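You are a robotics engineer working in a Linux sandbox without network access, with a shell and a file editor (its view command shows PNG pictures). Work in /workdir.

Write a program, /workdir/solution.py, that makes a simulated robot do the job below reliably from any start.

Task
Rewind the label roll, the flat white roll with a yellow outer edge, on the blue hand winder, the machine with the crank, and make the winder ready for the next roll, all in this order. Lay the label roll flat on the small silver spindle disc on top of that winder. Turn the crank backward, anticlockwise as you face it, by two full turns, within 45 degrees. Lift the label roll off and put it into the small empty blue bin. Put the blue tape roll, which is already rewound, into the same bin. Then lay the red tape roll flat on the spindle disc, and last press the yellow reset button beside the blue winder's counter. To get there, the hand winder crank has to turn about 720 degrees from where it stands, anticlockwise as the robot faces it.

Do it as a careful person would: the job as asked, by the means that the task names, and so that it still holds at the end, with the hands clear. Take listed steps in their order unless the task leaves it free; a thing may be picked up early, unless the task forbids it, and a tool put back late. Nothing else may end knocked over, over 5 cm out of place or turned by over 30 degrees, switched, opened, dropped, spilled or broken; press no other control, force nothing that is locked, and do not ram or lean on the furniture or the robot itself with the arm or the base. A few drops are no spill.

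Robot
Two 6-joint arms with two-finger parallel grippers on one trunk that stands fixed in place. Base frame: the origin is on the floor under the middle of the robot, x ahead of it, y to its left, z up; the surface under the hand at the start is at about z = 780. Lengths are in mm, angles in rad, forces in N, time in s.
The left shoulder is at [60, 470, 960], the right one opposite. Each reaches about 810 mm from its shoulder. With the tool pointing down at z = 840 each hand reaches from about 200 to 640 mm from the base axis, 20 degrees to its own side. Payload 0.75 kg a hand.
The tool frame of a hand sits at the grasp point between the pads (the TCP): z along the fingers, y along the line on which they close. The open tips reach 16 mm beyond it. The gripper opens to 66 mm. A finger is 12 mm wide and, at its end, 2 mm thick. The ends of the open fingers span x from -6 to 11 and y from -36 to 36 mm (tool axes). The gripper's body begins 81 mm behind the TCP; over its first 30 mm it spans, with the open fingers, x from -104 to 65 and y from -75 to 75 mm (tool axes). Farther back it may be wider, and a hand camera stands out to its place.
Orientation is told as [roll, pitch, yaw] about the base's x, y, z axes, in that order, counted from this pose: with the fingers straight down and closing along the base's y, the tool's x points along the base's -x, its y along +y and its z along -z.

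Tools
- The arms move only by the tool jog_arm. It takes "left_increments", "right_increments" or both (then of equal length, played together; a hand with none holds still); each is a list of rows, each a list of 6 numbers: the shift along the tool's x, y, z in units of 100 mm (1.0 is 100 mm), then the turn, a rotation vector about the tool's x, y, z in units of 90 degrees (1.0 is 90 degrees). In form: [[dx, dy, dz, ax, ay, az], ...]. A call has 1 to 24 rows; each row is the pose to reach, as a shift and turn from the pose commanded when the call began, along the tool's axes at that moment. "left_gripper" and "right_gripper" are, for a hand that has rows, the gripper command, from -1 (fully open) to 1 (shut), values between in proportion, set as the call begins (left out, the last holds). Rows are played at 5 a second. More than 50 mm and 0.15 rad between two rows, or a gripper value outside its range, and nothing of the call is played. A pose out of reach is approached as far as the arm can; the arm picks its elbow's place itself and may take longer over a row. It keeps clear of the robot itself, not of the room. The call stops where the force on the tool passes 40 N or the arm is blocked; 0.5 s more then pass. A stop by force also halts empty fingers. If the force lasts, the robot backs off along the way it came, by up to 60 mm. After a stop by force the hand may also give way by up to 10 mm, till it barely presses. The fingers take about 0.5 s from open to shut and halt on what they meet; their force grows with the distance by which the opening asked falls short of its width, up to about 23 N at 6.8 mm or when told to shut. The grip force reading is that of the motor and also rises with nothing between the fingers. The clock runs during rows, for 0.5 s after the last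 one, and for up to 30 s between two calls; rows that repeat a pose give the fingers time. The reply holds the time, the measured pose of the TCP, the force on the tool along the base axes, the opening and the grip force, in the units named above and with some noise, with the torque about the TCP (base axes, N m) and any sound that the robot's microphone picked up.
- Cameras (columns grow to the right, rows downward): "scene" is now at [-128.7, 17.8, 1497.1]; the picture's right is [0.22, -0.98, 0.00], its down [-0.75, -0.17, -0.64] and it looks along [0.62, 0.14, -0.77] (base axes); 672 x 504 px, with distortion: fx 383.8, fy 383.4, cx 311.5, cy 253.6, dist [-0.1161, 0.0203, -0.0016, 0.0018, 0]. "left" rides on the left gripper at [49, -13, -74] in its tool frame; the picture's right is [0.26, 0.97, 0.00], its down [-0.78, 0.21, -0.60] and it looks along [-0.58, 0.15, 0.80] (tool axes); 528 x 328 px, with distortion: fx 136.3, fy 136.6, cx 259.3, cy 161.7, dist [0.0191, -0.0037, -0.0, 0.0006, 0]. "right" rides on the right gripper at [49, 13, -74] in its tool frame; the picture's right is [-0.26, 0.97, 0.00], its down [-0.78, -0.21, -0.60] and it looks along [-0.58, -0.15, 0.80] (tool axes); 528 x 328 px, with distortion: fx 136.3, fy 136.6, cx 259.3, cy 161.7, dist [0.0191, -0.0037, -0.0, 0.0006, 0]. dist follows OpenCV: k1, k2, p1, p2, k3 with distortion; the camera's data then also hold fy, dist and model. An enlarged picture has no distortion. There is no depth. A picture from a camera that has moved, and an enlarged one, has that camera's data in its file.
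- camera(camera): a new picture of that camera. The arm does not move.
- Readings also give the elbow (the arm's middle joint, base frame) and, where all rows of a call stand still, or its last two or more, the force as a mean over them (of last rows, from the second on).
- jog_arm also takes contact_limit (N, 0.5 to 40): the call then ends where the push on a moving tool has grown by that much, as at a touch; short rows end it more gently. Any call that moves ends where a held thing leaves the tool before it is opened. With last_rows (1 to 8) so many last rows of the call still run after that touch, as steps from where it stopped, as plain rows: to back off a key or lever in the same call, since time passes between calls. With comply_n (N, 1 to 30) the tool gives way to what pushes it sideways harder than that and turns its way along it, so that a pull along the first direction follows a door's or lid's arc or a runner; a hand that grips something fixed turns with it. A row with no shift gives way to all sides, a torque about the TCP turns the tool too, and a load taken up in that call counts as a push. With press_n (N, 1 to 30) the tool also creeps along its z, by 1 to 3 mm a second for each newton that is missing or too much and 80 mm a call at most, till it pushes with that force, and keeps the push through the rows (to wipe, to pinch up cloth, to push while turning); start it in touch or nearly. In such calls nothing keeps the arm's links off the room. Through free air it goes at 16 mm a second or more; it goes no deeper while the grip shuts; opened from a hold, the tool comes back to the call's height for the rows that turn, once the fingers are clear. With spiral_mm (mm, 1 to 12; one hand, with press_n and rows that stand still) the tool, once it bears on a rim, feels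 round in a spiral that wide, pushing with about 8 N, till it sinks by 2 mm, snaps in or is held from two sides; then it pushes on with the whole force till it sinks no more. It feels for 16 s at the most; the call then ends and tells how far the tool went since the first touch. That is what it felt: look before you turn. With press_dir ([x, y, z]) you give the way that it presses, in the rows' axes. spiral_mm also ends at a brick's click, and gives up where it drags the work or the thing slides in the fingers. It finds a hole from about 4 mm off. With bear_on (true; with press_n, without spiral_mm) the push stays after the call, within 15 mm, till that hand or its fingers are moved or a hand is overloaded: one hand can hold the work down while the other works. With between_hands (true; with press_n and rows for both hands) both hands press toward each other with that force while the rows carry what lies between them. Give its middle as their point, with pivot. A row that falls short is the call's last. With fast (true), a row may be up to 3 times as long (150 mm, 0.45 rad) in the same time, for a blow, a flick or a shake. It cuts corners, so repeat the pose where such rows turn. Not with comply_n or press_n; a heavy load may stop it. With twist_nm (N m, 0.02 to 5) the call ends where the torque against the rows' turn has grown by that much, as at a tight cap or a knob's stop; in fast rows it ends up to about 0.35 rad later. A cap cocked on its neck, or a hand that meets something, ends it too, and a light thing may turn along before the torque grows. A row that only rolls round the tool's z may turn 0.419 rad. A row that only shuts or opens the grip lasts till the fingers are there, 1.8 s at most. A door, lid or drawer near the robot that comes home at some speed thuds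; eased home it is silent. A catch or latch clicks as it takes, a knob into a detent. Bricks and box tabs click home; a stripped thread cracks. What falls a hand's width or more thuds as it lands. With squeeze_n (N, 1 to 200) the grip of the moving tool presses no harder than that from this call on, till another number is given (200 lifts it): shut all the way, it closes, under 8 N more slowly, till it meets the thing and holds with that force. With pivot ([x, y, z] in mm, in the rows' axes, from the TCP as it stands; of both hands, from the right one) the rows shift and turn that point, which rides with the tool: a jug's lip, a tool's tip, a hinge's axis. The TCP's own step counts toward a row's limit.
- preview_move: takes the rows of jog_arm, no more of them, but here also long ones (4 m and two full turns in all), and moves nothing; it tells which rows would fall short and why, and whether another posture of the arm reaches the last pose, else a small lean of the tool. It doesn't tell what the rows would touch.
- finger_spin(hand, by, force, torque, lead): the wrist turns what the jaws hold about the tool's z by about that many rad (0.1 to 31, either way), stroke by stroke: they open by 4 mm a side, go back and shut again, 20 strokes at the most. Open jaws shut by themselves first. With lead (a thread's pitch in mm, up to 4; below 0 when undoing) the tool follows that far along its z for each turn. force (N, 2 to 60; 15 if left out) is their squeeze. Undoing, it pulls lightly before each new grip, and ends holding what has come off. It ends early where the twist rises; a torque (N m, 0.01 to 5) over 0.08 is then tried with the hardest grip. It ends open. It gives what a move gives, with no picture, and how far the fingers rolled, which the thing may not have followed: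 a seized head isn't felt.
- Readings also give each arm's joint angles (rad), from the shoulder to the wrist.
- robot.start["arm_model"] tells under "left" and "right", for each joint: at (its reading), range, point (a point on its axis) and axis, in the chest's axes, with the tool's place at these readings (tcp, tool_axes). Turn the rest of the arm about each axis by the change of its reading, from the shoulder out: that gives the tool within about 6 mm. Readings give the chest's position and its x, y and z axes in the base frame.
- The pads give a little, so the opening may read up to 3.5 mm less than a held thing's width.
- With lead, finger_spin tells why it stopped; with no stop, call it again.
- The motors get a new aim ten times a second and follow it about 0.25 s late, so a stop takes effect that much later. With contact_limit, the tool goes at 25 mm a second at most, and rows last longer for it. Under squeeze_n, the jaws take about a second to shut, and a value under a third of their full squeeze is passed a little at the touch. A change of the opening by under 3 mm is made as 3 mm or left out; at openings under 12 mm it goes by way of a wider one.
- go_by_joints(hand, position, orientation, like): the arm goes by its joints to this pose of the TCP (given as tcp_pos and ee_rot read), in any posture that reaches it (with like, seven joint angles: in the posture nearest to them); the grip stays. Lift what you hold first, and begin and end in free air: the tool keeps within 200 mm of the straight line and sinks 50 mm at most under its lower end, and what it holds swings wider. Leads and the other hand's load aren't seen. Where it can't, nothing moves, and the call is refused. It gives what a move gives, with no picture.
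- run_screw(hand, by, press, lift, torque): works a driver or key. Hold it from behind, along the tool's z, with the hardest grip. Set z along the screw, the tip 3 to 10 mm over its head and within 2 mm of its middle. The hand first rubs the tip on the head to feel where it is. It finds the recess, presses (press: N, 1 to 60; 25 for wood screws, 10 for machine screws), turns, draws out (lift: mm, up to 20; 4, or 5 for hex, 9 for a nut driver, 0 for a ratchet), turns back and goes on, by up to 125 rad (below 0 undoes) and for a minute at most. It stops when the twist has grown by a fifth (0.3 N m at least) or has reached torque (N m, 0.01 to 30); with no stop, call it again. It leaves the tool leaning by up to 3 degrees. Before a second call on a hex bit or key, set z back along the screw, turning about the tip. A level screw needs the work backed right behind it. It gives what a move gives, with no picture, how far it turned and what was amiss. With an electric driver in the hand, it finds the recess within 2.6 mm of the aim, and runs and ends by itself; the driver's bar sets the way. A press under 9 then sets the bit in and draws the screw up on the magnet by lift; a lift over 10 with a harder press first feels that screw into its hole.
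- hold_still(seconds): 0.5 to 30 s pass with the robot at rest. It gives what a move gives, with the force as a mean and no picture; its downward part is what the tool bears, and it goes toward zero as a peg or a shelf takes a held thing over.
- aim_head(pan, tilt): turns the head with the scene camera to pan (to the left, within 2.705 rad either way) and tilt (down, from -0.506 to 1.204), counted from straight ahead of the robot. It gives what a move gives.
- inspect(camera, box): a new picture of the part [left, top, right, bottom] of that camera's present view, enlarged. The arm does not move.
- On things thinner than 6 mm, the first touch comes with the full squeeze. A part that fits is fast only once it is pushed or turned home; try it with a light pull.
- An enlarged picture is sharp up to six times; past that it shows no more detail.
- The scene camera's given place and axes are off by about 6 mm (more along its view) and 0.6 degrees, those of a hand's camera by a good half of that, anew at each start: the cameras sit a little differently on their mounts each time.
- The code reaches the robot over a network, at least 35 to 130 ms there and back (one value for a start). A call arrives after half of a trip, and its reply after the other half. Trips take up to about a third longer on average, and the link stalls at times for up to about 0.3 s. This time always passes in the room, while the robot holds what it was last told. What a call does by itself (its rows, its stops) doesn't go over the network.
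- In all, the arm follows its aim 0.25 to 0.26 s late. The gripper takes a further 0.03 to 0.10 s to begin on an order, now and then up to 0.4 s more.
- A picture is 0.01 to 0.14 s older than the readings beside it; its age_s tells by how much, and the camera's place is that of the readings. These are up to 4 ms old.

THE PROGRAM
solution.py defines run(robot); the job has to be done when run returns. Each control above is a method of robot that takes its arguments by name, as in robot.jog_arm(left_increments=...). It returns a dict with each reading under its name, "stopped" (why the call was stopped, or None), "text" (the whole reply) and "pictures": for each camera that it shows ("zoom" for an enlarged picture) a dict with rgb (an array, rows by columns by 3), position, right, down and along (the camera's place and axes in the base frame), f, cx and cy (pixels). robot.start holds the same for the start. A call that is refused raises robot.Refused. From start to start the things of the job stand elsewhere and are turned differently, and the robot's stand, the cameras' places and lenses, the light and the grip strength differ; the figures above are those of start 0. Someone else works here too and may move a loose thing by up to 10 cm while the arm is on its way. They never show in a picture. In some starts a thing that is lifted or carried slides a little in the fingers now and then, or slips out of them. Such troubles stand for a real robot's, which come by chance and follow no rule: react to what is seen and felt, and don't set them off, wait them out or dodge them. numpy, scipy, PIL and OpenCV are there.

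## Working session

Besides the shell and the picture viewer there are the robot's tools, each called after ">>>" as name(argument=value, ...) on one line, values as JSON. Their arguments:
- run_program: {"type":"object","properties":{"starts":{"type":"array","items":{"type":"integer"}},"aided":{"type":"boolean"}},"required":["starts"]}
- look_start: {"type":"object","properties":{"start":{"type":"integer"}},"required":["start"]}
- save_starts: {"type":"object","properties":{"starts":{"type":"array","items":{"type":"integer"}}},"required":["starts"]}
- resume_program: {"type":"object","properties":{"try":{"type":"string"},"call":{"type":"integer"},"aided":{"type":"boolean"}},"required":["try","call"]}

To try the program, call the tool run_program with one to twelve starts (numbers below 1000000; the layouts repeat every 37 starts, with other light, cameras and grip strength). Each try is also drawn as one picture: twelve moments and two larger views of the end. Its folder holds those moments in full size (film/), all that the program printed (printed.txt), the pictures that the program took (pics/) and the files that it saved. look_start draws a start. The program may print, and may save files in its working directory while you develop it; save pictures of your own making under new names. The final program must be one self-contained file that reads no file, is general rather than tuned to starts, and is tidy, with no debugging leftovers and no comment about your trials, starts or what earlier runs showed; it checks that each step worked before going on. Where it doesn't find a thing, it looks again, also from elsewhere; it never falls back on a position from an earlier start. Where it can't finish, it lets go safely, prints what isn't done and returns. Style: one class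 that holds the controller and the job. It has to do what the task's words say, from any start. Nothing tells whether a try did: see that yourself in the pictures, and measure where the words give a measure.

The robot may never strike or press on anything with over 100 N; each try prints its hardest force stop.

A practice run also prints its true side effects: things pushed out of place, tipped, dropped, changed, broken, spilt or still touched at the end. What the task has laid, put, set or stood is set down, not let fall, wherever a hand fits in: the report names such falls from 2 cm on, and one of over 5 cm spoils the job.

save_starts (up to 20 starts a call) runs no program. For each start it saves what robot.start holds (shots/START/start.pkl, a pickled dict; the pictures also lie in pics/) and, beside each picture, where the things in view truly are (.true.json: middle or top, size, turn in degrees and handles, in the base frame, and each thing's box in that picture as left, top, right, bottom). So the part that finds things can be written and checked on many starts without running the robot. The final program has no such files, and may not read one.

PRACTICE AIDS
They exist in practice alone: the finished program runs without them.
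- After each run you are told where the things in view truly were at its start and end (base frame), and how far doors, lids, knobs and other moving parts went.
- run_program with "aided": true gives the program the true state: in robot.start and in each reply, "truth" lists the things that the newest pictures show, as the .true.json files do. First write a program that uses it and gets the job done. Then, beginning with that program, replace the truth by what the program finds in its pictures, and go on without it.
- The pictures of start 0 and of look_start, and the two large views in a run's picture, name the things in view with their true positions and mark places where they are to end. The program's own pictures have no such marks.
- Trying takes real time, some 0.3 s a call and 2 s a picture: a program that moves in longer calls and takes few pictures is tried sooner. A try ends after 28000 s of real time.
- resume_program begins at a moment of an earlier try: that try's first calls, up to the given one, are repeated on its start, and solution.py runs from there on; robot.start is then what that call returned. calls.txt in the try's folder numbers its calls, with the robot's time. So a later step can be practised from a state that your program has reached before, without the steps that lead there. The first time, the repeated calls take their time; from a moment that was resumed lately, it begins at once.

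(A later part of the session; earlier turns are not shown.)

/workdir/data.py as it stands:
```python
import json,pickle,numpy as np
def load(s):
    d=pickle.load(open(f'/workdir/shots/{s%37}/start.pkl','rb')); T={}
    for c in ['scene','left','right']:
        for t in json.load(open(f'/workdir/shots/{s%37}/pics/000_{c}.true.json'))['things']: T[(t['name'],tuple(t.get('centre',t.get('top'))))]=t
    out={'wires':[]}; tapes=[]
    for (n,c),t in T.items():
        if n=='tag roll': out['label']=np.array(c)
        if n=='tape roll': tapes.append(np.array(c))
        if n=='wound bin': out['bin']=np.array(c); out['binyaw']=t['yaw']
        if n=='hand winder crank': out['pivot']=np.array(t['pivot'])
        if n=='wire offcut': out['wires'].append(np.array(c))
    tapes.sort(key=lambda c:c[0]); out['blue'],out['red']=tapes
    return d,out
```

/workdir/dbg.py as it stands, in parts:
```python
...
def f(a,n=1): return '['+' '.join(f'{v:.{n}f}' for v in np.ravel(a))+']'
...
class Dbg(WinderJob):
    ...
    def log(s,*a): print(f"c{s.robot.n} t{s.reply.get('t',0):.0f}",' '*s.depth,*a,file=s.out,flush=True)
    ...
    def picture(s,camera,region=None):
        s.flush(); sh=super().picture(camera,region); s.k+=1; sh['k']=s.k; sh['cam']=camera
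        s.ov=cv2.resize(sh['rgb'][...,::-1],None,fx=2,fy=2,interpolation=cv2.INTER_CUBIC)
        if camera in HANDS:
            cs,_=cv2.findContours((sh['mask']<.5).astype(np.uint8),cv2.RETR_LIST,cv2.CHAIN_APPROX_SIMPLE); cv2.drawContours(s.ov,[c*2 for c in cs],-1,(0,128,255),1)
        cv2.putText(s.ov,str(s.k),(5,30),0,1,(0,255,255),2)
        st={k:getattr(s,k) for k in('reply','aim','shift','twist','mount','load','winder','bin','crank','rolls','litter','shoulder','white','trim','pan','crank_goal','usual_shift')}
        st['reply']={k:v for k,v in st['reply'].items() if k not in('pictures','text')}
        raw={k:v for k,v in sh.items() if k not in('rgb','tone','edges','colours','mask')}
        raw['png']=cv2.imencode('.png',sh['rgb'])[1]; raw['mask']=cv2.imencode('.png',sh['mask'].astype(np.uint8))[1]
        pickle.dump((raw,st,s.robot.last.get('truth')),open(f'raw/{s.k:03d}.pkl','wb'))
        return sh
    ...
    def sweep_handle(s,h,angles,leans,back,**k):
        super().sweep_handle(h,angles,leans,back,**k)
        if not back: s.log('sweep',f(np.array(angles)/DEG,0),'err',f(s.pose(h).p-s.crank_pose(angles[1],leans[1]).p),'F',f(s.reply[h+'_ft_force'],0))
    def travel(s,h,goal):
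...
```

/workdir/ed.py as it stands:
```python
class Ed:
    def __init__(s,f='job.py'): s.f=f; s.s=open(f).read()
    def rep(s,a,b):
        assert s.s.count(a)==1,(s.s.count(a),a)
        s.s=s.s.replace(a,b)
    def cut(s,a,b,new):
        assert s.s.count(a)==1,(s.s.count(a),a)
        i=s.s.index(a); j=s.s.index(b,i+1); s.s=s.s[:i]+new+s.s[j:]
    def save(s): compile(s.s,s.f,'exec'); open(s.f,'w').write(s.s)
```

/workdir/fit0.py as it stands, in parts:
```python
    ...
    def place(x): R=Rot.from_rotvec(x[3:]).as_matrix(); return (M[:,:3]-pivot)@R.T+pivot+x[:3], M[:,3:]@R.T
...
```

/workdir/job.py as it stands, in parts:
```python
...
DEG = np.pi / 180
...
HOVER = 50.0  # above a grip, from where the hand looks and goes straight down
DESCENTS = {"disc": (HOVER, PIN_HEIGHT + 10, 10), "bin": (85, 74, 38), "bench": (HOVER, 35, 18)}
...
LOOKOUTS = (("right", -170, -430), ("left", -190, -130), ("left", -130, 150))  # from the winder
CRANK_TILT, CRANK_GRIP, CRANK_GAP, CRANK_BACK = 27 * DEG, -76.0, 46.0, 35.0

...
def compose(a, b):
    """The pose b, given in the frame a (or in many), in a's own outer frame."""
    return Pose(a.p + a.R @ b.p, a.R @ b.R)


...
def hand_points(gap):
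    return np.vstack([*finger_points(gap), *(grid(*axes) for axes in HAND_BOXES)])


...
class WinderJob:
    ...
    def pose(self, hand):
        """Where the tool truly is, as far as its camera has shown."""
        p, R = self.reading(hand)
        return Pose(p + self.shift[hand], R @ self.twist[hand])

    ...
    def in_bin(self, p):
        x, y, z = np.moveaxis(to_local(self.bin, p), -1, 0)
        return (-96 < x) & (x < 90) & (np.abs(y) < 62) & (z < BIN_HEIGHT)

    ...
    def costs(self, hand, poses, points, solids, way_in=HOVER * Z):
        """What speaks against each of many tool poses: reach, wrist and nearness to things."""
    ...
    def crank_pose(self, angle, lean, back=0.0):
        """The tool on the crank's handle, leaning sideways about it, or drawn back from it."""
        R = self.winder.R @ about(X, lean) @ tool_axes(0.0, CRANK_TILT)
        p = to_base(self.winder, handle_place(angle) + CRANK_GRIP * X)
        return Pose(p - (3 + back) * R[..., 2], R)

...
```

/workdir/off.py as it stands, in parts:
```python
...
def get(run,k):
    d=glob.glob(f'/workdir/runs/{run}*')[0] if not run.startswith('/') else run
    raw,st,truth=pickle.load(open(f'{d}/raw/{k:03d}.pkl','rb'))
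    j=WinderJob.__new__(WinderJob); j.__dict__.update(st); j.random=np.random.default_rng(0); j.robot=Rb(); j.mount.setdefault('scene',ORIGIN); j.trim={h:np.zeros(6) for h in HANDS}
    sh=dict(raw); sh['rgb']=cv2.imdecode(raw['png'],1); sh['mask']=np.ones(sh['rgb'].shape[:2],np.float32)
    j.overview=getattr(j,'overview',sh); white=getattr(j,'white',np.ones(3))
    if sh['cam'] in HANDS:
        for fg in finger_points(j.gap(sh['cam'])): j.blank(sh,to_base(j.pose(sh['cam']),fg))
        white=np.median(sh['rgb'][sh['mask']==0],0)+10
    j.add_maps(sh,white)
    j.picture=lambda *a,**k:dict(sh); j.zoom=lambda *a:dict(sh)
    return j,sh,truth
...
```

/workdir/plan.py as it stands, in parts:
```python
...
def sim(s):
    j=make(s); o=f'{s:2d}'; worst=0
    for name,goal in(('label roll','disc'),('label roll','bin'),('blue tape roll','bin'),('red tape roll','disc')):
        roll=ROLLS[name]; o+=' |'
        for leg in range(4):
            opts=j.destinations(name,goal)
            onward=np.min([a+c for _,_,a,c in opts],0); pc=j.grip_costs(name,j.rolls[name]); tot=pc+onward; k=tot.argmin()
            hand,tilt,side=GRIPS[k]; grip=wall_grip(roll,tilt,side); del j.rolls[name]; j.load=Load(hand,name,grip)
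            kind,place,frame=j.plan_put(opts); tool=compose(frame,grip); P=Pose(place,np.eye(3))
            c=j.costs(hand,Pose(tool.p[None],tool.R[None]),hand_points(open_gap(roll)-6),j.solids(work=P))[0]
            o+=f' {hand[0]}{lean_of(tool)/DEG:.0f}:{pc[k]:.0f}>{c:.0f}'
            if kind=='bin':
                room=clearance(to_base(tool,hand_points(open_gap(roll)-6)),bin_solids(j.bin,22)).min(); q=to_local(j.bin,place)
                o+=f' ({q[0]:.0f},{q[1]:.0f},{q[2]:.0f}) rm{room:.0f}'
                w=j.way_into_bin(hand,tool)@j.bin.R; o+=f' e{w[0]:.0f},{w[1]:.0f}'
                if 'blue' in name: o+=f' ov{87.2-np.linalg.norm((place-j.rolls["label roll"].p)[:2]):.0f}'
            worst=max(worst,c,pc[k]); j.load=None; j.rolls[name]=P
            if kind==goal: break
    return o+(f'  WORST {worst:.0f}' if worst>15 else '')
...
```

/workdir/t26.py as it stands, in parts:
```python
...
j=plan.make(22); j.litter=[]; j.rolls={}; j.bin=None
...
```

```bash
cd /workdir; python3 - <<'E'
from ed import Ed
e=Ed()
e.rep("= 27 * DEG, -76.0, 46.0, 35.0","= 24 * DEG, -80.0, 46.0, 35.0")
e.save()
e=Ed('dbg.py')
e.rep("'crank_goal','usual_shift')","'crank_goal','usual_shift','error_at_winder','setbacks')")
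e.rep("if not back: s.log('sweep',f(np.array(angles)/DEG,0),'err',f(s.pose(h).p-s.crank_pose(angles[1],leans[1]).p),'F',f(s.reply[h+'_ft_force'],0))","if not back: s.log('sweep',f(np.array(angles)/DEG,0),'lean',f(np.array(leans)/DEG,0),'err',f(s.pose(h).p-s.crank_pose(angles[1],leans[1]).p),'F',f(s.reply[h+'_ft_force'],0),'q',f(s.reply[h+'_joint angles'][4:],2))")
e.save()
e=Ed('off.py')
e.rep("j.__dict__.update(st);","j.setbacks=0; j.__dict__.update(st);")
e.save()
E
python3 t26.py | head -10; python3 plan.py
```

```text
(579, 290) 8  0:60>-30 90:65>-25 180:50>-40 270:55>-35 0:60>-30 90:65>-25 180:50>-40 270:55>-35 | q4 0.28 r 526 room 10 q3 1.4
(579, 290) 8  40:65>-25 130:65>-25 220:55>-35 310:55>-35 40:65>-25 130:65>-25 220:55>-35 310:55>-35 | q4 0.29 r 519 room 11 q3 1.1
(579, 340) 9  0:60>-30 90:65>-25 180:40>-35 255:55>-35 345:55>-35 75:65>-25 165:55>-35 255:55>-35 345:-5>-20 | q4 0.29 r 489 room 8 q3 1.2
(579, 340) 8  40:60>-30 130:60>-30 220:55>-35 310:55>-35 40:60>-30 130:60>-30 220:55>-35 310:55>-35 | q4 0.29 r 484 room 18 q3 1.2
(579, 390) 8  0:55>-35 90:60>-30 180:45>-45 270:50>-40 0:55>-35 90:60>-30 180:45>-45 270:50>-40 | q4 0.31 r 452 room 14 q3 1.4
(579, 390) 8  40:55>-35 130:60>-30 220:50>-40 310:50>-40 40:55>-35 130:60>-30 220:50>-40 310:50>-40 | q4 0.30 r 448 room 18 q3 1.2
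(629, 290) 8  0:55>-35 90:60>-30 180:45>-45 270:45>-45 0:55>-35 90:60>-30 180:45>-45 270:45>-45 | q4 0.37 r 548 room 14 q3 1.4
(629, 290) 8  40:60>-30 130:60>-30 220:50>-40 310:45>-45 40:60>-30 130:60>-30 220:50>-40 310:45>-45 | q4 0.38 r 543 room 18 q3 1.2
(629, 390) 8  0:50>-40 90:55>-35 180:45>-45 270:50>-40 0:50>-40 90:55>-35 180:45>-45 270:50>-40 | q4 0.42 r 493 room 14 q3 1.3
(629, 390) 8  40:55>-35 130:55>-35 220:50>-40 310:50>-40 40:55>-35 130:55>-35 220:50>-40 310:50>-40 | q4 0.39 r 488 room 18 q3 1.2
 0 | l43:3>0 | l43:2>5 (-46,12,18) rm7 e12,-12 | r25:3>1 (38,-20,14) rm13 e0,16 ov-3 | r38:1>0 l43:1>0
 1 | l38:4>0 | l33:1>2 (-46,12,18) rm8 e12,-12 | l22:1>1 (38,-20,14) rm11 e-0,16 ov-3 | r46:2>1 l41:2>0
 2 | l43:3>0 | l33:2>1 r20:3>0 (-46,12,18) rm16 e12,-12 | l30:0>1 r25:0>0 (38,-20,14) rm13 e0,16 ov-3 | r38:1>1 l43:3>0
 3 | l43:3>0 | l33:2>1 r30:1>3 (-46,12,18) rm6 e12,-12 | r25:2>0 (38,-20,14) rm14 e-0,16 ov-3 | r41:2>0 l43:3>0
 4 | l38:4>0 | l33:1>1 (-46,12,18) rm10 e12,-12 | l22:1>0 (38,-20,14) rm11 e0,16 ov-3 | r41:3>0 l43:1>0
 5 | l46:4>0 | l41:1>2 r2:0>0 (-46,-12,18) rm21 e12,12 | r22:0>0 (38,20,14) rm11 e0,-16 ov-3 | r30:1>0 l51:2>0
 6 | l43:3>0 | l43:2>4 (-46,12,18) rm7 e12,-12 | l30:4>0 (38,-20,14) rm11 e0,12 ov-3 | r41:2>0 l43:3>0
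 7 | l46:4>0 | l41:1>2 r2:0>0 (-46,-12,18) rm21 e12,12 | r22:0>0 (38,20,14) rm11 e0,-16 ov-3 | r30:0>0 l51:2>0
 8 | l46:4>0 | l41:1>2 r12:0>0 (-46,-12,18) rm15 e12,12 | r33:2>3 (38,20,14) rm13 e-0,-16 ov-3 | r30:1>0 l51:4>0
 9 | l59:5>1 | l49:4>3 r30:0>1 (-46,12,18) rm8 e12,-12 | r25:6>1 (38,-20,14) rm13 e0,16 ov-3 | r38:2>0 l59:5>1
10 | l38:3>0 | l33:1>1 (-46,12,18) rm10 e12,-12 | l30:1>0 (38,-20,14) rm11 e0,12 ov-3 | r38:2>0 l43:1>0
11 | l43:3>0 | l33:2>1 r12:3>0 (-46,-12,18) rm19 e12,12 | l30:2>0 (38,20,14) rm12 e0,-16 ov-3 | r38:1>1 l43:1>0
12 | l43:3>0 | l33:2>1 r12:2>0 (-46,12,18) rm19 e12,-12 | r28:4>5 (38,-20,14) rm5 e0,16 ov-3 | r30:0>0 l43:3>0
13 | l46:4>0 | l41:1>1 r12:1>0 (-46,12,18) rm19 e12,-12 | r25:4>1 (38,-20,14) rm13 e0,16 ov-3 | r30:0>0 l51:2>0
14 | l38:3>0 | l28:1>4 (-46,12,18) rm4 e12,-16 | l22:0>0 r22:1>0 (38,-20,14) rm11 e0,16 ov-3 | r33:1>0 l43:3>0
15 | l38:4>0 | l33:1>1 (-46,12,18) rm8 e12,-12 | l25:1>0 (38,-20,14) rm13 e0,16 ov-3 | r41:2>0 l43:1>0
16 | l54:6>0 | l46:5>6 (-46,12,18) rm3 e4,-4 | l30:0>2 (38,-20,15) rm5 e0,16 ov-3 | r46:2>7 l59:5>1
17 | l38:3>0 | l33:1>1 r17:2>0 (-46,12,18) rm14 e12,-12 | l33:3>3 (38,-20,15) rm6 e-0,16 ov-3 | r46:3>1 l43:3>0
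18 | l46:4>0 | l41:1>2 r12:0>0 (-46,12,18) rm19 e12,-12 | l30:1>0 r12:0>0 (38,-20,14) rm10 e-0,16 ov-3 | r38:1>1 l51:3>0
19 | l38:4>0 | l33:1>1 (-46,12,18) rm10 e12,-12 | l22:2>0 (38,-20,14) rm11 e0,16 ov-3 | r38:1>0 l43:1>0
20 | l43:3>0 | l33:2>1 r12:3>0 (-46,-12,18) rm19 e12,12 | r25:1>0 (38,20,14) rm13 e0,-16 ov-3 | r46:4>1 l43:1>0
21 | l38:4>0 | l33:1>1 (-46,12,18) rm10 e12,-12 | l22:1>0 (38,-20,14) rm11 e0,16 ov-3 | r38:1>0 l43:1>0
22 | l46:4>0 | l41:1>2 r2:0>0 (-46,-12,18) rm28 e12,12 | r22:0>0 (38,20,14) rm11 e0,-16 ov-3 | r12:0>0 l51:4>0
23 | l43:3>0 | l46:1>7 (-46,12,18) rm3 e12,-12 | l38:1>5 (38,-20,14) rm10 e-0,12 ov-3 | r46:4>1 l43:2>0
24 | l46:4>0 | l41:1>2 r12:0>0 (-46,-12,18) rm19 e12,12 | r25:2>0 (38,20,14) rm13 e0,-16 ov-3 | r41:2>1 l51:3>0
25 | l43:3>0 | l41:1>7 (-46,12,18) rm5 e12,-12 | r22:1>3 (38,-20,14) rm3 e0,16 ov-3 | r38:1>0 l43:1>0
26 | l43:3>0 | l43:2>4 (-46,12,18) rm7 e12,-12 | r22:2>1 (38,-20,14) rm11 e0,16 ov-3 | r41:2>0 l43:1>0
27 | l43:3>0 | l33:2>0 r17:2>0 (-46,-12,18) rm15 e12,12 | l33:4>2 (38,20,14) rm6 e-0,-16 ov-3 | r38:1>0 l43:2>0
28 | l43:3>0 | l33:2>1 r25:2>1 (-46,12,18) rm8 e12,-12 | r28:4>1 (38,-20,14) rm15 e-0,16 ov-3 | r46:3>2 l43:2>0
29 | l43:3>0 | l33:2>1 r12:3>0 (-46,-12,18) rm19 e12,12 | r22:0>0 (38,20,14) rm11 e0,-16 ov-3 | r41:5>0 l43:1>0
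30 | l43:3>0 | l33:2>1 r17:0>0 (-46,12,18) rm14 e12,-12 | l33:1>6 (38,-20,15) rm2 e-0,16 ov-3 | r30:2>0 l43:2>0
31 | l43:2>0 | l33:2>1 r12:1>0 (-46,-12,18) rm19 e12,12 | r25:4>1 (38,20,15) rm14 e0,-16 ov-3 | r22:0>0 l43:2>0
32 | l43:3>0 | l33:2>2 l22:0>6 (-46,12,18) rm5 e12,-12 | l33:2>6 (38,-20,14) rm7 e-0,16 ov-3 | r38:1>1 l43:3>0
33 | l46:4>0 | l51:1>2 r12:1>0 (-46,-12,18) rm19 e12,12 | l35:1>2 (38,20,14) rm11 e0,-16 ov-3 | r38:1>0 l51:2>0
34 | l38:4>0 | l33:1>2 (-46,12,18) rm10 e12,-12 | l22:0>0 (38,-20,14) rm11 e0,16 ov-3 | r46:2>1 l43:2>0
35 | l46:4>0 | l46:1>3 r17:1>4 (-46,-12,18) rm12 e12,12 | r25:2>1 (38,20,14) rm13 e-0,-16 ov-3 | r38:1>0 l51:4>0
36 | l43:3>0 | l33:2>1 r12:0>0 (-46,-12,18) rm16 e12,12 | l38:2>5 (38,20,14) rm6 e4,-12 ov-3 | r38:6>1 l43:2>0
45.06716847419739
```

```bash
cd /workdir; python3 - <<'E'
from ed import Ed
e=Ed()
e.rep("        cost = self.costs(hand, compose(frames, grip), hand_points(gap), solids)\n","""        height = DESCENTS["bin" if self.in_bin(place.p) else "bench"][0]
        cost = self.costs(hand, compose(frames, grip), hand_points(gap), solids, height * Z)
""")
e.rep("    def costs(self, hand, poses, points, solids, way_in=HOVER * Z):","    def costs(self, hand, poses, points, solids, way_in):")
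e.save()
E
sed -i 's/j.solids(work=P))\[0\]/j.solids(work=P),50*Z)[0]/' plan.py; python3 plan.py | grep -n "WORST\|>[0-9][0-9]\|:[0-9][0-9]>"; cp job.py v/job_015.py; cat solution.py
```

```text
import sys
sys.path.insert(0,'/workdir')
from dbg import run
```

>>> run_program(starts=[22,58,65,69,92,46,53,62,67,60,51,73], aided=true)

```text
start 22: the program ran to its end; ended at 483 s after 327 calls; force stops 0; side effects: none; picture: runs/015_start22/film.png
truly, at the start (base frame, mm): tag roll middle [330.0, 25.0, 793.0], turned 100.0 degrees; hand winder spindle top [690.0, 290.0, 944.0], turned -90.0 degrees; hand winder crank middle [539.0, 290.0, 900.0], turned to -0.0 degrees (shut 0.0, open 360.0); wound bin middle [374.0, -165.0, 815.0], turned -180.0 degrees; tape roll middle [524.0, -85.0, 789.0], turned 83.0 degrees; tape roll middle [549.0, -211.0, 789.0], turned 99.0 degrees; hand winder reset button middle [566.0, 65.0, 860.0], slid to -0.0 (shut 0.0, open 6.0); wire offcut middle [369.0, 160.0, 784.0], turned -1.0 degrees; wire offcut middle [323.0, 295.0, 784.0], turned 58.0 degrees; wire offcut middle [454.0, 57.0, 784.0], turned -111.0 degrees
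truly, at the end (base frame, mm): tag roll middle [393.0, -209.0, 797.0], turned 49.0 degrees; hand winder spindle top [690.0, 290.0, 944.0], turned -69.0 degrees; hand winder crank middle [539.0, 288.0, 900.0], turned to -716.4 degrees (shut 0.0, open 360.0); wound bin middle [378.0, -166.0, 815.0], turned -179.0 degrees; tape roll middle [357.0, -130.0, 793.0], turned 101.0 degrees; tape roll middle [549.0, -211.0, 789.0], turned 99.0 degrees; hand winder reset button middle [566.0, 65.0, 860.0], slid to -0.0 (shut 0.0, open 6.0); wire offcut middle [454.0, 57.0, 784.0], turned -111.0 degrees; wire offcut middle [323.0, 295.0, 784.0], turned 58.0 degrees; bobbin middle [386.0, 695.0, 800.0], turned 180.0 degrees; wire offcut middle [369.0, 160.0, 784.0], turned -1.0 degrees; bobbin middle [378.0, 780.0, 800.0], turned -154.0 degrees; coil winding bench second drawer middle [467.0, 190.0, 627.0], slid to 0.0 (shut 0.0, open 340.0); hand winder spindle middle [690.0, 290.0, 939.0], turned to -4298.5 degrees (shut 0.0, open 360.0); slot liner former power switch middle [564.0, -510.0, 842.0], turned to 0.0 degrees (shut 0.0, open 90.0); bobbin middle [391.0, 865.0, 800.0], turned -143.0 degrees
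truly, parts that move: hand winder crank turns from 0 (shut) to 360 (open) degrees: -0 at the start, -716.4 to 0.3 on the way, -716.4 at the end; hand winder reset button slides from 0 (shut) to 6 (open) mm: -0 at the start, -0 to -0 on the way, -0 at the end; coil winder start button slides from 0 (shut) to 6 (open) mm: -0 at the start, -0 to -0 on the way, -0 at the end; coil winder reset button slides from 0 (shut) to 6 (open) mm: -0 at the start, -0 to -0 on the way, -0 at the end; hand winder spindle turns from 0 (shut) to 360 (open) degrees: -0 at the start, -4298.5 to 1.9 on the way, -4298.5 at the end; slot liner former power switch turns from 0 (shut) to 90 (open) degrees: 0 at the start, 0 to 0 on the way, 0 at the end; slot liner former guard turns from 0 (shut) to 95 (open) degrees: -0 at the start, -0 to -0 on the way, -0 at the end; hand winder spindle turns from 0 (shut) to 360 (open) degrees: -0 at the start, -0 to -0 on the way, -0 at the end
A step went wrong: the left arm falls short of its way
A step went wrong: the left arm falls short of its way
A step went wrong: the right arm falls short of its way
.jog(hand, [np.r_[p / 100, turn_of(R) / (np.pi / 2)] for p, R in rows])
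                                   ~~~~~~~^^^
  File "/workdir/job.py", line 104, in turn_of
    return Rotation.from_matrix(R).as_rotvec()
           ~~~~~~~~~~~~~~~~~~~~^^^
  File "scipy/spatial/transform/_rotation.pyx", line 1143, in scipy.spatial.transform._rotation.Rotation.from_matrix
ValueError: Non-positive determinant (left-handed or null coordinate frame) in rotation matrix 0: [[0. 0. 0.]
 [0. 0. 0.]
 [0. 0. 0.]].

start 58: the program ran to its end; ended at 553 s after 372 calls; force stops 0; side effects: none; picture: runs/015_start58/film.png
truly, at the start (base frame, mm): tag roll middle [327.0, 125.0, 793.0], turned 165.0 degrees; hand winder spindle top [690.0, 390.0, 944.0], turned -90.0 degrees; hand winder crank middle [539.0, 390.0, 900.0], turned to -0.0 degrees (shut 0.0, open 360.0); wound bin middle [350.0, -65.0, 815.0], turned -180.0 degrees; tape roll middle [532.0, 60.0, 789.0], turned -48.0 degrees; tape roll middle [590.0, -72.0, 789.0], turned -175.0 degrees; hand winder reset button middle [566.0, 165.0, 860.0], slid to -0.0 (shut 0.0, open 6.0); wire offcut middle [345.0, 260.0, 784.0], turned -1.0 degrees; wire offcut middle [299.0, 395.0, 784.0], turned 58.0 degrees; wire offcut middle [430.0, 157.0, 784.0], turned -111.0 degrees; slot liner former power switch middle [564.0, -410.0, 842.0], turned to 0.0 degrees (shut 0.0, open 90.0); slot liner former guard middle [688.0, -455.0, 978.0], turned to -0.0 degrees (shut 0.0, open 95.0)
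truly, at the end (base frame, mm): tag roll middle [342.0, -127.0, 797.0], turned 77.0 degrees; hand winder spindle top [690.0, 390.0, 944.0], turned -86.0 degrees; hand winder crank middle [539.0, 390.0, 900.0], turned to -719.4 degrees (shut 0.0, open 360.0); wound bin middle [343.0, -78.0, 815.0], turned -178.0 degrees; tape roll middle [330.0, -44.0, 793.0], turned -103.0 degrees; tape roll middle [692.0, 395.0, 953.0], turned -86.0 degrees; hand winder reset button middle [566.0, 165.0, 860.0], slid to -0.0 (shut 0.0, open 6.0); wire offcut middle [299.0, 395.0, 784.0], turned 58.0 degrees; slot liner former power switch middle [564.0, -410.0, 842.0], turned to 0.0 degrees (shut 0.0, open 90.0); wire offcut middle [345.0, 260.0, 784.0], turned -1.0 degrees; slot liner former guard middle [688.0, -455.0, 978.0], turned to -0.0 degrees (shut 0.0, open 95.0); coil winder start button middle [516.0, 760.0, 845.0], slid to -0.0 (shut 0.0, open 6.0); bobbin middle [386.0, 795.0, 800.0], turned 180.0 degrees; hand winder spindle middle [690.0, 390.0, 939.0], turned to -4316.4 degrees (shut 0.0, open 360.0); slot liner former creasing roller middle [710.0, -450.0, 950.0], turned to 0.0 degrees (shut 0.0, open 360.0); slot lining bench first drawer middle [467.0, -590.0, 627.0], slid to 0.0 (shut 0.0, open 340.0)
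truly, parts that move: hand winder crank turns from 0 (shut) to 360 (open) degrees: -0 at the start, -719.4 to -0 on the way, -719.4 at the end; hand winder reset button slides from 0 (shut) to 6 (open) mm: -0 at the start, -0 to 6 on the way, -0 at the end; slot liner former power switch turns from 0 (shut) to 90 (open) degrees: 0 at the start, 0 to 0 on the way, 0 at the end; slot liner former guard turns from 0 (shut) to 95 (open) degrees: -0 at the start, -0 to -0 on the way, -0 at the end; coil winder start button slides from 0 (shut) to 6 (open) mm: -0 at the start, -0 to -0 on the way, -0 at the end; hand winder spindle turns from 0 (shut) to 360 (open) degrees: -0 at the start, -4316.4 to -0 on the way, -4316.4 at the end; coil winder reset button slides from 0 (shut) to 6 (open) mm: -0 at the start, -0 to -0 on the way, -0 at the end; slot liner former start button slides from 0 (shut) to 6 (open) mm: -0 at the start, -0 to -0 on the way, -0 at the end
A step went wrong: the left arm falls short of its way
A step went wrong: the left arm falls short of its way
The job is done.

start 65: the program ran to its end; ended at 635 s after 434 calls; force stops 0; side effects: wound bin was pushed out of place; picture: runs/015_start65/film.png
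truly, at the start (base frame, mm): tag roll middle [370.0, 84.0, 793.0], turned -180.0 degrees; hand winder spindle top [690.0, 340.0, 944.0], turned -90.0 degrees; hand winder crank middle [539.0, 340.0, 900.0], turned to -0.0 degrees (shut 0.0, open 360.0); wound bin middle [367.0, -100.0, 815.0], turned -12.0 degrees; tape roll middle [543.0, 17.0, 789.0], turned -118.0 degrees; tape roll middle [659.0, -108.0, 789.0], turned -93.0 degrees; hand winder reset button middle [566.0, 115.0, 860.0], slid to -0.0 (shut 0.0, open 6.0); wire offcut middle [395.0, 254.0, 784.0], turned -1.0 degrees; wire offcut middle [349.0, 389.0, 784.0], turned 58.0 degrees; wire offcut middle [480.0, 151.0, 784.0], turned -111.0 degrees; slot liner former power switch middle [564.0, -460.0, 842.0], turned to 0.0 degrees (shut 0.0, open 90.0); slot liner former guard middle [688.0, -505.0, 978.0], turned to -0.0 degrees (shut 0.0, open 95.0)
truly, at the end (base frame, mm): tag roll middle [405.0, -244.0, 797.0], turned 85.0 degrees; hand winder spindle top [690.0, 340.0, 944.0], turned -59.0 degrees; hand winder crank middle [539.0, 337.0, 900.0], turned to -714.8 degrees (shut 0.0, open 360.0); wound bin middle [363.0, -224.0, 815.0], turned -105.0 degrees; tape roll middle [334.0, -193.0, 793.0], turned -101.0 degrees; tape roll middle [689.0, 336.0, 953.0], turned -104.0 degrees; hand winder reset button middle [566.0, 115.0, 860.0], slid to -0.0 (shut 0.0, open 6.0); wire offcut middle [349.0, 389.0, 784.0], turned 58.0 degrees; slot liner former power switch middle [564.0, -460.0, 842.0], turned to 0.0 degrees (shut 0.0, open 90.0); bobbin middle [386.0, 745.0, 800.0], turned 180.0 degrees; coil winder start button middle [516.0, 710.0, 845.0], slid to -0.0 (shut 0.0, open 6.0);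 wire offcut middle [395.0, 254.0, 784.0], turned -1.0 degrees; coil winder reset button middle [516.0, 780.0, 845.0], slid to -0.0 (shut 0.0, open 6.0); slot liner former guard middle [688.0, -505.0, 978.0], turned to -0.0 degrees (shut 0.0, open 95.0); bobbin middle [378.0, 830.0, 800.0], turned -154.0 degrees; slot liner former creasing roller middle [710.0, -500.0, 950.0], turned to 0.0 degrees (shut 0.0, open 360.0)
truly, parts that move: hand winder crank turns from 0 (shut) to 360 (open) degrees: -0 at the start, -714.8 to 0.2 on the way, -714.8 at the end; hand winder reset button slides from 0 (shut) to 6 (open) mm: -0 at the start, -0 to 6 on the way, -0 at the end; slot liner former power switch turns from 0 (shut) to 90 (open) degrees: 0 at the start, 0 to 0 on the way, 0 at the end; slot liner former guard turns from 0 (shut) to 95 (open) degrees: -0 at the start, -0 to -0 on the way, -0 at the end; coil winder start button slides from 0 (shut) to 6 (open) mm: -0 at the start, -0 to -0 on the way, -0 at the end; coil winder reset button slides from 0 (shut) to 6 (open) mm: -0 at the start, -0 to -0 on the way, -0 at the end; hand winder spindle turns from 0 (shut) to 360 (open) degrees: -0 at the start, -4288.5 to 1.3 on the way, -4288.5 at the end; hand winder spindle turns from 0 (shut) to 360 (open) degrees: -0 at the start, -0 to -0 on the way, -0 at the end
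A step went wrong: the left arm falls short of its way
A step went wrong: the left arm falls short of its way
A step went wrong: stopped in row 5 (right hand): the held thing left the tool; the commanded pose is now the measured one
The job is done.

start 69: the program ran to its end; ended at 183 s after 107 calls; force stops 0; side effects: hand winder crank is still touched; picture: runs/015_start69/film.png
truly, at the start (base frame, mm): tag roll middle [370.0, 99.0, 793.0], turned 180.0 degrees; hand winder spindle top [690.0, 340.0, 944.0], turned -90.0 degrees; hand winder crank middle [539.0, 340.0, 900.0], turned to -0.0 degrees (shut 0.0, open 360.0); wound bin middle [368.0, -84.0, 815.0], turned -22.0 degrees; tape roll middle [542.0, 17.0, 789.0], turned 170.0 degrees; tape roll middle [603.0, -125.0, 789.0], turned 141.0 degrees; hand winder reset button middle [566.0, 115.0, 860.0], slid to -0.0 (shut 0.0, open 6.0); wire offcut middle [395.0, 269.0, 784.0], turned -1.0 degrees; wire offcut middle [480.0, 166.0, 784.0], turned -111.0 degrees; wire offcut middle [349.0, 404.0, 784.0], turned 57.0 degrees
truly, at the end (base frame, mm): tag roll middle [695.0, 343.0, 957.0], turned -36.0 degrees; hand winder spindle top [690.0, 340.0, 944.0], turned -76.0 degrees; hand winder crank middle [539.0, 338.0, 900.0], turned to -357.7 degrees (shut 0.0, open 360.0); wound bin middle [368.0, -84.0, 815.0], turned -22.0 degrees; tape roll middle [542.0, 17.0, 789.0], turned 170.0 degrees; tape roll middle [603.0, -125.0, 789.0], turned 141.0 degrees; hand winder reset button middle [566.0, 115.0, 860.0], slid to -0.0 (shut 0.0, open 6.0); wire offcut middle [395.0, 269.0, 784.0], turned -1.0 degrees; hand winder spindle middle [690.0, 340.0, 939.0],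 turned to -2146.0 degrees (shut 0.0, open 360.0); wire offcut middle [349.0, 404.0, 784.0], turned 57.0 degrees; wire offcut middle [480.0, 166.0, 784.0], turned -111.0 degrees; slot liner former power switch middle [564.0, -460.0, 842.0], turned to 0.0 degrees (shut 0.0, open 90.0); coil winding bench second drawer middle [467.0, 240.0, 627.0], slid to 0.0 (shut 0.0, open 340.0); slot liner former guard middle [687.0, -505.0, 978.0], turned to -0.0 degrees (shut 0.0, open 95.0); coil winder start button middle [516.0, 710.0, 845.0], slid to -0.0 (shut 0.0, open 6.0); slot liner former creasing roller middle [710.0, -500.0, 950.0], turned to 0.0 degrees (shut 0.0, open 360.0)
truly, parts that move: hand winder crank turns from 0 (shut) to 360 (open) degrees: -0 at the start, -360.1 to -0 on the way, -357.7 at the end; hand winder reset button slides from 0 (shut) to 6 (open) mm: -0 at the start, -0 to -0 on the way, -0 at the end; coil winder start button slides from 0 (shut) to 6 (open) mm: -0 at the start, -0 to -0 on the way, -0 at the end; coil winder reset button slides from 0 (shut) to 6 (open) mm: -0 at the start, -0 to -0 on the way, -0 at the end; hand winder spindle turns from 0 (shut) to 360 (open) degrees: -0 at the start, -2160.6 to -0 on the way, -2146 at the end; slot liner former power switch turns from 0 (shut) to 90 (open) degrees: 0 at the start, 0 to 0 on the way, 0 at the end; slot liner former guard turns from 0 (shut) to 95 (open) degrees: -0 at the start, -0 to -0 on the way, -0 at the end; slot liner former creasing roller turns from 0 (shut) to 360 (open) degrees: 0 at the start, 0 to 0 on the way, 0 at the end
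norm(p) > 70 or np.linalg.norm(turn_of(R)) > 0.3:
                                                ~~~~~~~^^^
  File "/workdir/job.py", line 104, in turn_of
    return Rotation.from_matrix(R).as_rotvec()
           ~~~~~~~~~~~~~~~~~~~~^^^
  File "scipy/spatial/transform/_rotation.pyx", line 1143, in scipy.spatial.transform._rotation.Rotation.from_matrix
ValueError: Non-positive determinant (left-handed or null coordinate frame) in rotation matrix 0: [[ 0.  0. -0.]
 [ 0.  0. -0.]
 [-0. -0.  0.]].

start 92: the program ran to its end; ended at 371 s after 240 calls; force stops 0; side effects: wound bin is still touched; picture: runs/015_start92/film.png
truly, at the start (base frame, mm): tag roll middle [335.0, 44.0, 793.0], turned 83.0 degrees; hand winder spindle top [690.0, 290.0, 944.0], turned -90.0 degrees; hand winder crank middle [539.0, 290.0, 900.0], turned to -0.0 degrees (shut 0.0, open 360.0); wound bin middle [372.0, -135.0, 815.0], turned 89.0 degrees; tape roll middle [532.0, 26.0, 789.0], turned 146.0 degrees; tape roll middle [619.0, -125.0, 789.0], turned 124.0 degrees; hand winder reset button middle [566.0, 65.0, 860.0], slid to -0.0 (shut 0.0, open 6.0); wire offcut middle [352.0, 160.0, 784.0], turned -1.0 degrees; wire offcut middle [306.0, 295.0, 784.0], turned 58.0 degrees; wire offcut middle [437.0, 57.0, 784.0], turned -111.0 degrees; slot liner former power switch middle [564.0, -510.0, 842.0], turned to 0.0 degrees (shut 0.0, open 90.0); slot liner former guard middle [688.0, -555.0, 978.0], turned to -0.0 degrees (shut 0.0, open 95.0); hand winder spindle middle [690.0, 290.0, 939.0], turned to -0.0 degrees (shut 0.0, open 360.0)
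truly, at the end (base frame, mm): tag roll middle [325.0, -115.0, 797.0], turned 129.0 degrees; hand winder spindle top [690.0, 290.0, 944.0], turned -87.0 degrees; hand winder crank middle [539.0, 290.0, 900.0], turned to -719.4 degrees (shut 0.0, open 360.0); wound bin middle [371.0, -131.0, 815.0], turned 87.0 degrees; tape roll middle [532.0, 26.0, 789.0], turned 146.0 degrees; tape roll middle [619.0, -125.0, 789.0], turned 124.0 degrees; hand winder reset button middle [566.0, 65.0, 860.0], slid to -0.0 (shut 0.0, open 6.0); wire offcut middle [437.0, 57.0, 784.0], turned -111.0 degrees; wire offcut middle [352.0, 160.0, 784.0], turned -1.0 degrees; bobbin middle [386.0, 695.0, 800.0], turned 180.0 degrees; wire offcut middle [306.0, 295.0, 784.0], turned 58.0 degrees; bobbin middle [378.0, 780.0, 800.0], turned -154.0 degrees; coil winding bench second drawer middle [467.0, 190.0, 627.0], slid to 0.0 (shut 0.0, open 340.0); bobbin middle [391.0, 865.0, 800.0], turned -143.0 degrees; hand winder spindle middle [690.0, 290.0, 939.0], turned to -4316.6 degrees (shut 0.0, open 360.0); slot liner former power switch middle [564.0, -510.0, 842.0], turned to 0.0 degrees (shut 0.0, open 90.0)
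truly, parts that move: hand winder crank turns from 0 (shut) to 360 (open) degrees: -0 at the start, -719.4 to 0.5 on the way, -719.4 at the end; hand winder reset button slides from 0 (shut) to 6 (open) mm: -0 at the start, -0 to -0 on the way, -0 at the end; slot liner former power switch turns from 0 (shut) to 90 (open) degrees: 0 at the start, 0 to 0 on the way, 0 at the end; slot liner former guard turns from 0 (shut) to 95 (open) degrees: -0 at the start, -0 to -0 on the way, -0 at the end; hand winder spindle turns from 0 (shut) to 360 (open) degrees: -0 at the start, -4316.6 to 3.2 on the way, -4316.6 at the end; coil winder start button slides from 0 (shut) to 6 (open) mm: -0 at the start, -0 to -0 on the way, -0 at the end; coil winder reset button slides from 0 (shut) to 6 (open) mm: -0 at the start, -0 to -0 on the way, -0 at the end; slot liner former creasing roller turns from 0 (shut) to 360 (open) degrees: 0 at the start, 0 to 0 on the way, 0 at the end
A step went wrong: the left arm falls short of its way
A step went wrong: the left arm falls short of its way
, [np.r_[p / 100, turn_of(R) / (np.pi / 2)] for p, R in rows])
                                   ~~~~~~~^^^
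  File "/workdir/job.py", line 104, in turn_of
    return Rotation.from_matrix(R).as_rotvec()
           ~~~~~~~~~~~~~~~~~~~~^^^
  File "scipy/spatial/transform/_rotation.pyx", line 1143, in scipy.spatial.transform._rotation.Rotation.from_matrix
ValueError: Non-positive determinant (left-handed or null coordinate frame) in rotation matrix 0: [[ 0.  0. -0.]
 [ 0.  0. -0.]
 [-0. -0.  0.]].

start 46: the program ran to its end; ended at 175 s after 109 calls; force stops 0; side effects: hand winder crank is still touched; picture: runs/015_start46/film.png
truly, at the start (base frame, mm): tag roll middle [422.0, 46.0, 793.0], turned 95.0 degrees; hand winder spindle top [740.0, 290.0, 944.0], turned -90.0 degrees; hand winder crank middle [589.0, 290.0, 900.0], turned to -0.0 degrees (shut 0.0, open 360.0); wound bin middle [409.0, -118.0, 815.0], turned -99.0 degrees; tape roll middle [582.0, -75.0, 789.0], turned 175.0 degrees; tape roll middle [681.0, -194.0, 789.0], turned -113.0 degrees; hand winder reset button middle [616.0, 65.0, 860.0], slid to -0.0 (shut 0.0, open 6.0); wire offcut middle [445.0, 188.0, 784.0], turned -1.0 degrees; wire offcut middle [399.0, 323.0, 784.0], turned 58.0 degrees; slot liner former power switch middle [614.0, -510.0, 842.0], turned to 0.0 degrees (shut 0.0, open 90.0)
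truly, at the end (base frame, mm): tag roll middle [742.0, 289.0, 957.0], turned 74.0 degrees; hand winder spindle top [740.0, 290.0, 944.0], turned 152.0 degrees; hand winder crank middle [589.0, 302.0, 898.0], turned to -379.6 degrees (shut 0.0, open 360.0); wound bin middle [409.0, -118.0, 815.0], turned -99.0 degrees; tape roll middle [582.0, -75.0, 789.0], turned 175.0 degrees; tape roll middle [681.0, -194.0, 789.0], turned -113.0 degrees; hand winder reset button middle [616.0, 65.0, 860.0], slid to -0.0 (shut 0.0, open 6.0); hand winder spindle middle [740.0, 290.0, 939.0], turned to -2277.5 degrees (shut 0.0, open 360.0); wire offcut middle [445.0, 188.0, 784.0], turned -1.0 degrees; wire offcut middle [399.0, 323.0, 784.0], turned 58.0 degrees; wire offcut middle [530.0, 85.0, 784.0], turned -111.0 degrees; coil winding bench second drawer middle [517.0, 190.0, 627.0], slid to 0.0 (shut 0.0, open 340.0); slot liner former power switch middle [614.0, -510.0, 842.0], turned to 0.0 degrees (shut 0.0, open 90.0); coil winder start button middle [566.0, 660.0, 845.0], slid to -0.0 (shut 0.0, open 6.0); wire offcut middle [897.0, 499.0, 784.0], turned 180.0 degrees; slot liner former guard middle [738.0, -555.0, 978.0], turned to -0.0 degrees (shut 0.0, open 95.0)
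truly, parts that move: hand winder crank turns from 0 (shut) to 360 (open) degrees: -0 at the start, -379.6 to -0 on the way, -379.6 at the end; hand winder reset button slides from 0 (shut) to 6 (open) mm: -0 at the start, -0 to -0 on the way, -0 at the end; slot liner former power switch turns from 0 (shut) to 90 (open) degrees: 0 at the start, 0 to 0 on the way, 0 at the end; coil winder start button slides from 0 (shut) to 6 (open) mm: -0 at the start, -0 to -0 on the way, -0 at the end; coil winder reset button slides from 0 (shut) to 6 (open) mm: -0 at the start, -0 to -0 on the way, -0 at the end; slot liner former guard turns from 0 (shut) to 95 (open) degrees: -0 at the start, -0 to -0 on the way, -0 at the end; slot liner former creasing roller turns from 0 (shut) to 360 (open) degrees: 0 at the start, 0 to 0 on the way, 0 at the end; hand winder spindle turns from 0 (shut) to 360 (open) degrees: -0 at the start, -2277.5 to -0 on the way, -2277.5 at the end
norm(p) > 70 or np.linalg.norm(turn_of(R)) > 0.3:
                                                ~~~~~~~^^^
  File "/workdir/job.py", line 104, in turn_of
    return Rotation.from_matrix(R).as_rotvec()
           ~~~~~~~~~~~~~~~~~~~~^^^
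  File "scipy/spatial/transform/_rotation.pyx", line 1143, in scipy.spatial.transform._rotation.Rotation.from_matrix
ValueError: Non-positive determinant (left-handed or null coordinate frame) in rotation matrix 0: [[ 0. -0. -0.]
 [-0.  0.  0.]
 [-0.  0.  0.]].

start 53: the program ran to its end; ended at 173 s after 109 calls; force stops 0; side effects: none; picture: runs/015_start53/film.png
truly, at the start (base frame, mm): tag roll middle [377.0, 125.0, 793.0], turned -22.0 degrees; hand winder spindle top [740.0, 390.0, 944.0], turned -90.0 degrees; hand winder crank middle [589.0, 390.0, 900.0], turned to -0.0 degrees (shut 0.0, open 360.0); wound bin middle [399.0, -86.0, 815.0], turned -93.0 degrees; tape roll middle [507.0, 56.0, 789.0], turned 98.0 degrees; tape roll middle [625.0, -69.0, 789.0], turned 110.0 degrees; hand winder reset button middle [616.0, 165.0, 860.0], slid to -0.0 (shut 0.0, open 6.0); wire offcut middle [390.0, 260.0, 784.0], turned -1.0 degrees; wire offcut middle [475.0, 157.0, 784.0], turned -111.0 degrees; wire offcut middle [344.0, 395.0, 784.0], turned 58.0 degrees; slot liner former power switch middle [614.0, -410.0, 842.0], turned to 0.0 degrees (shut 0.0, open 90.0)
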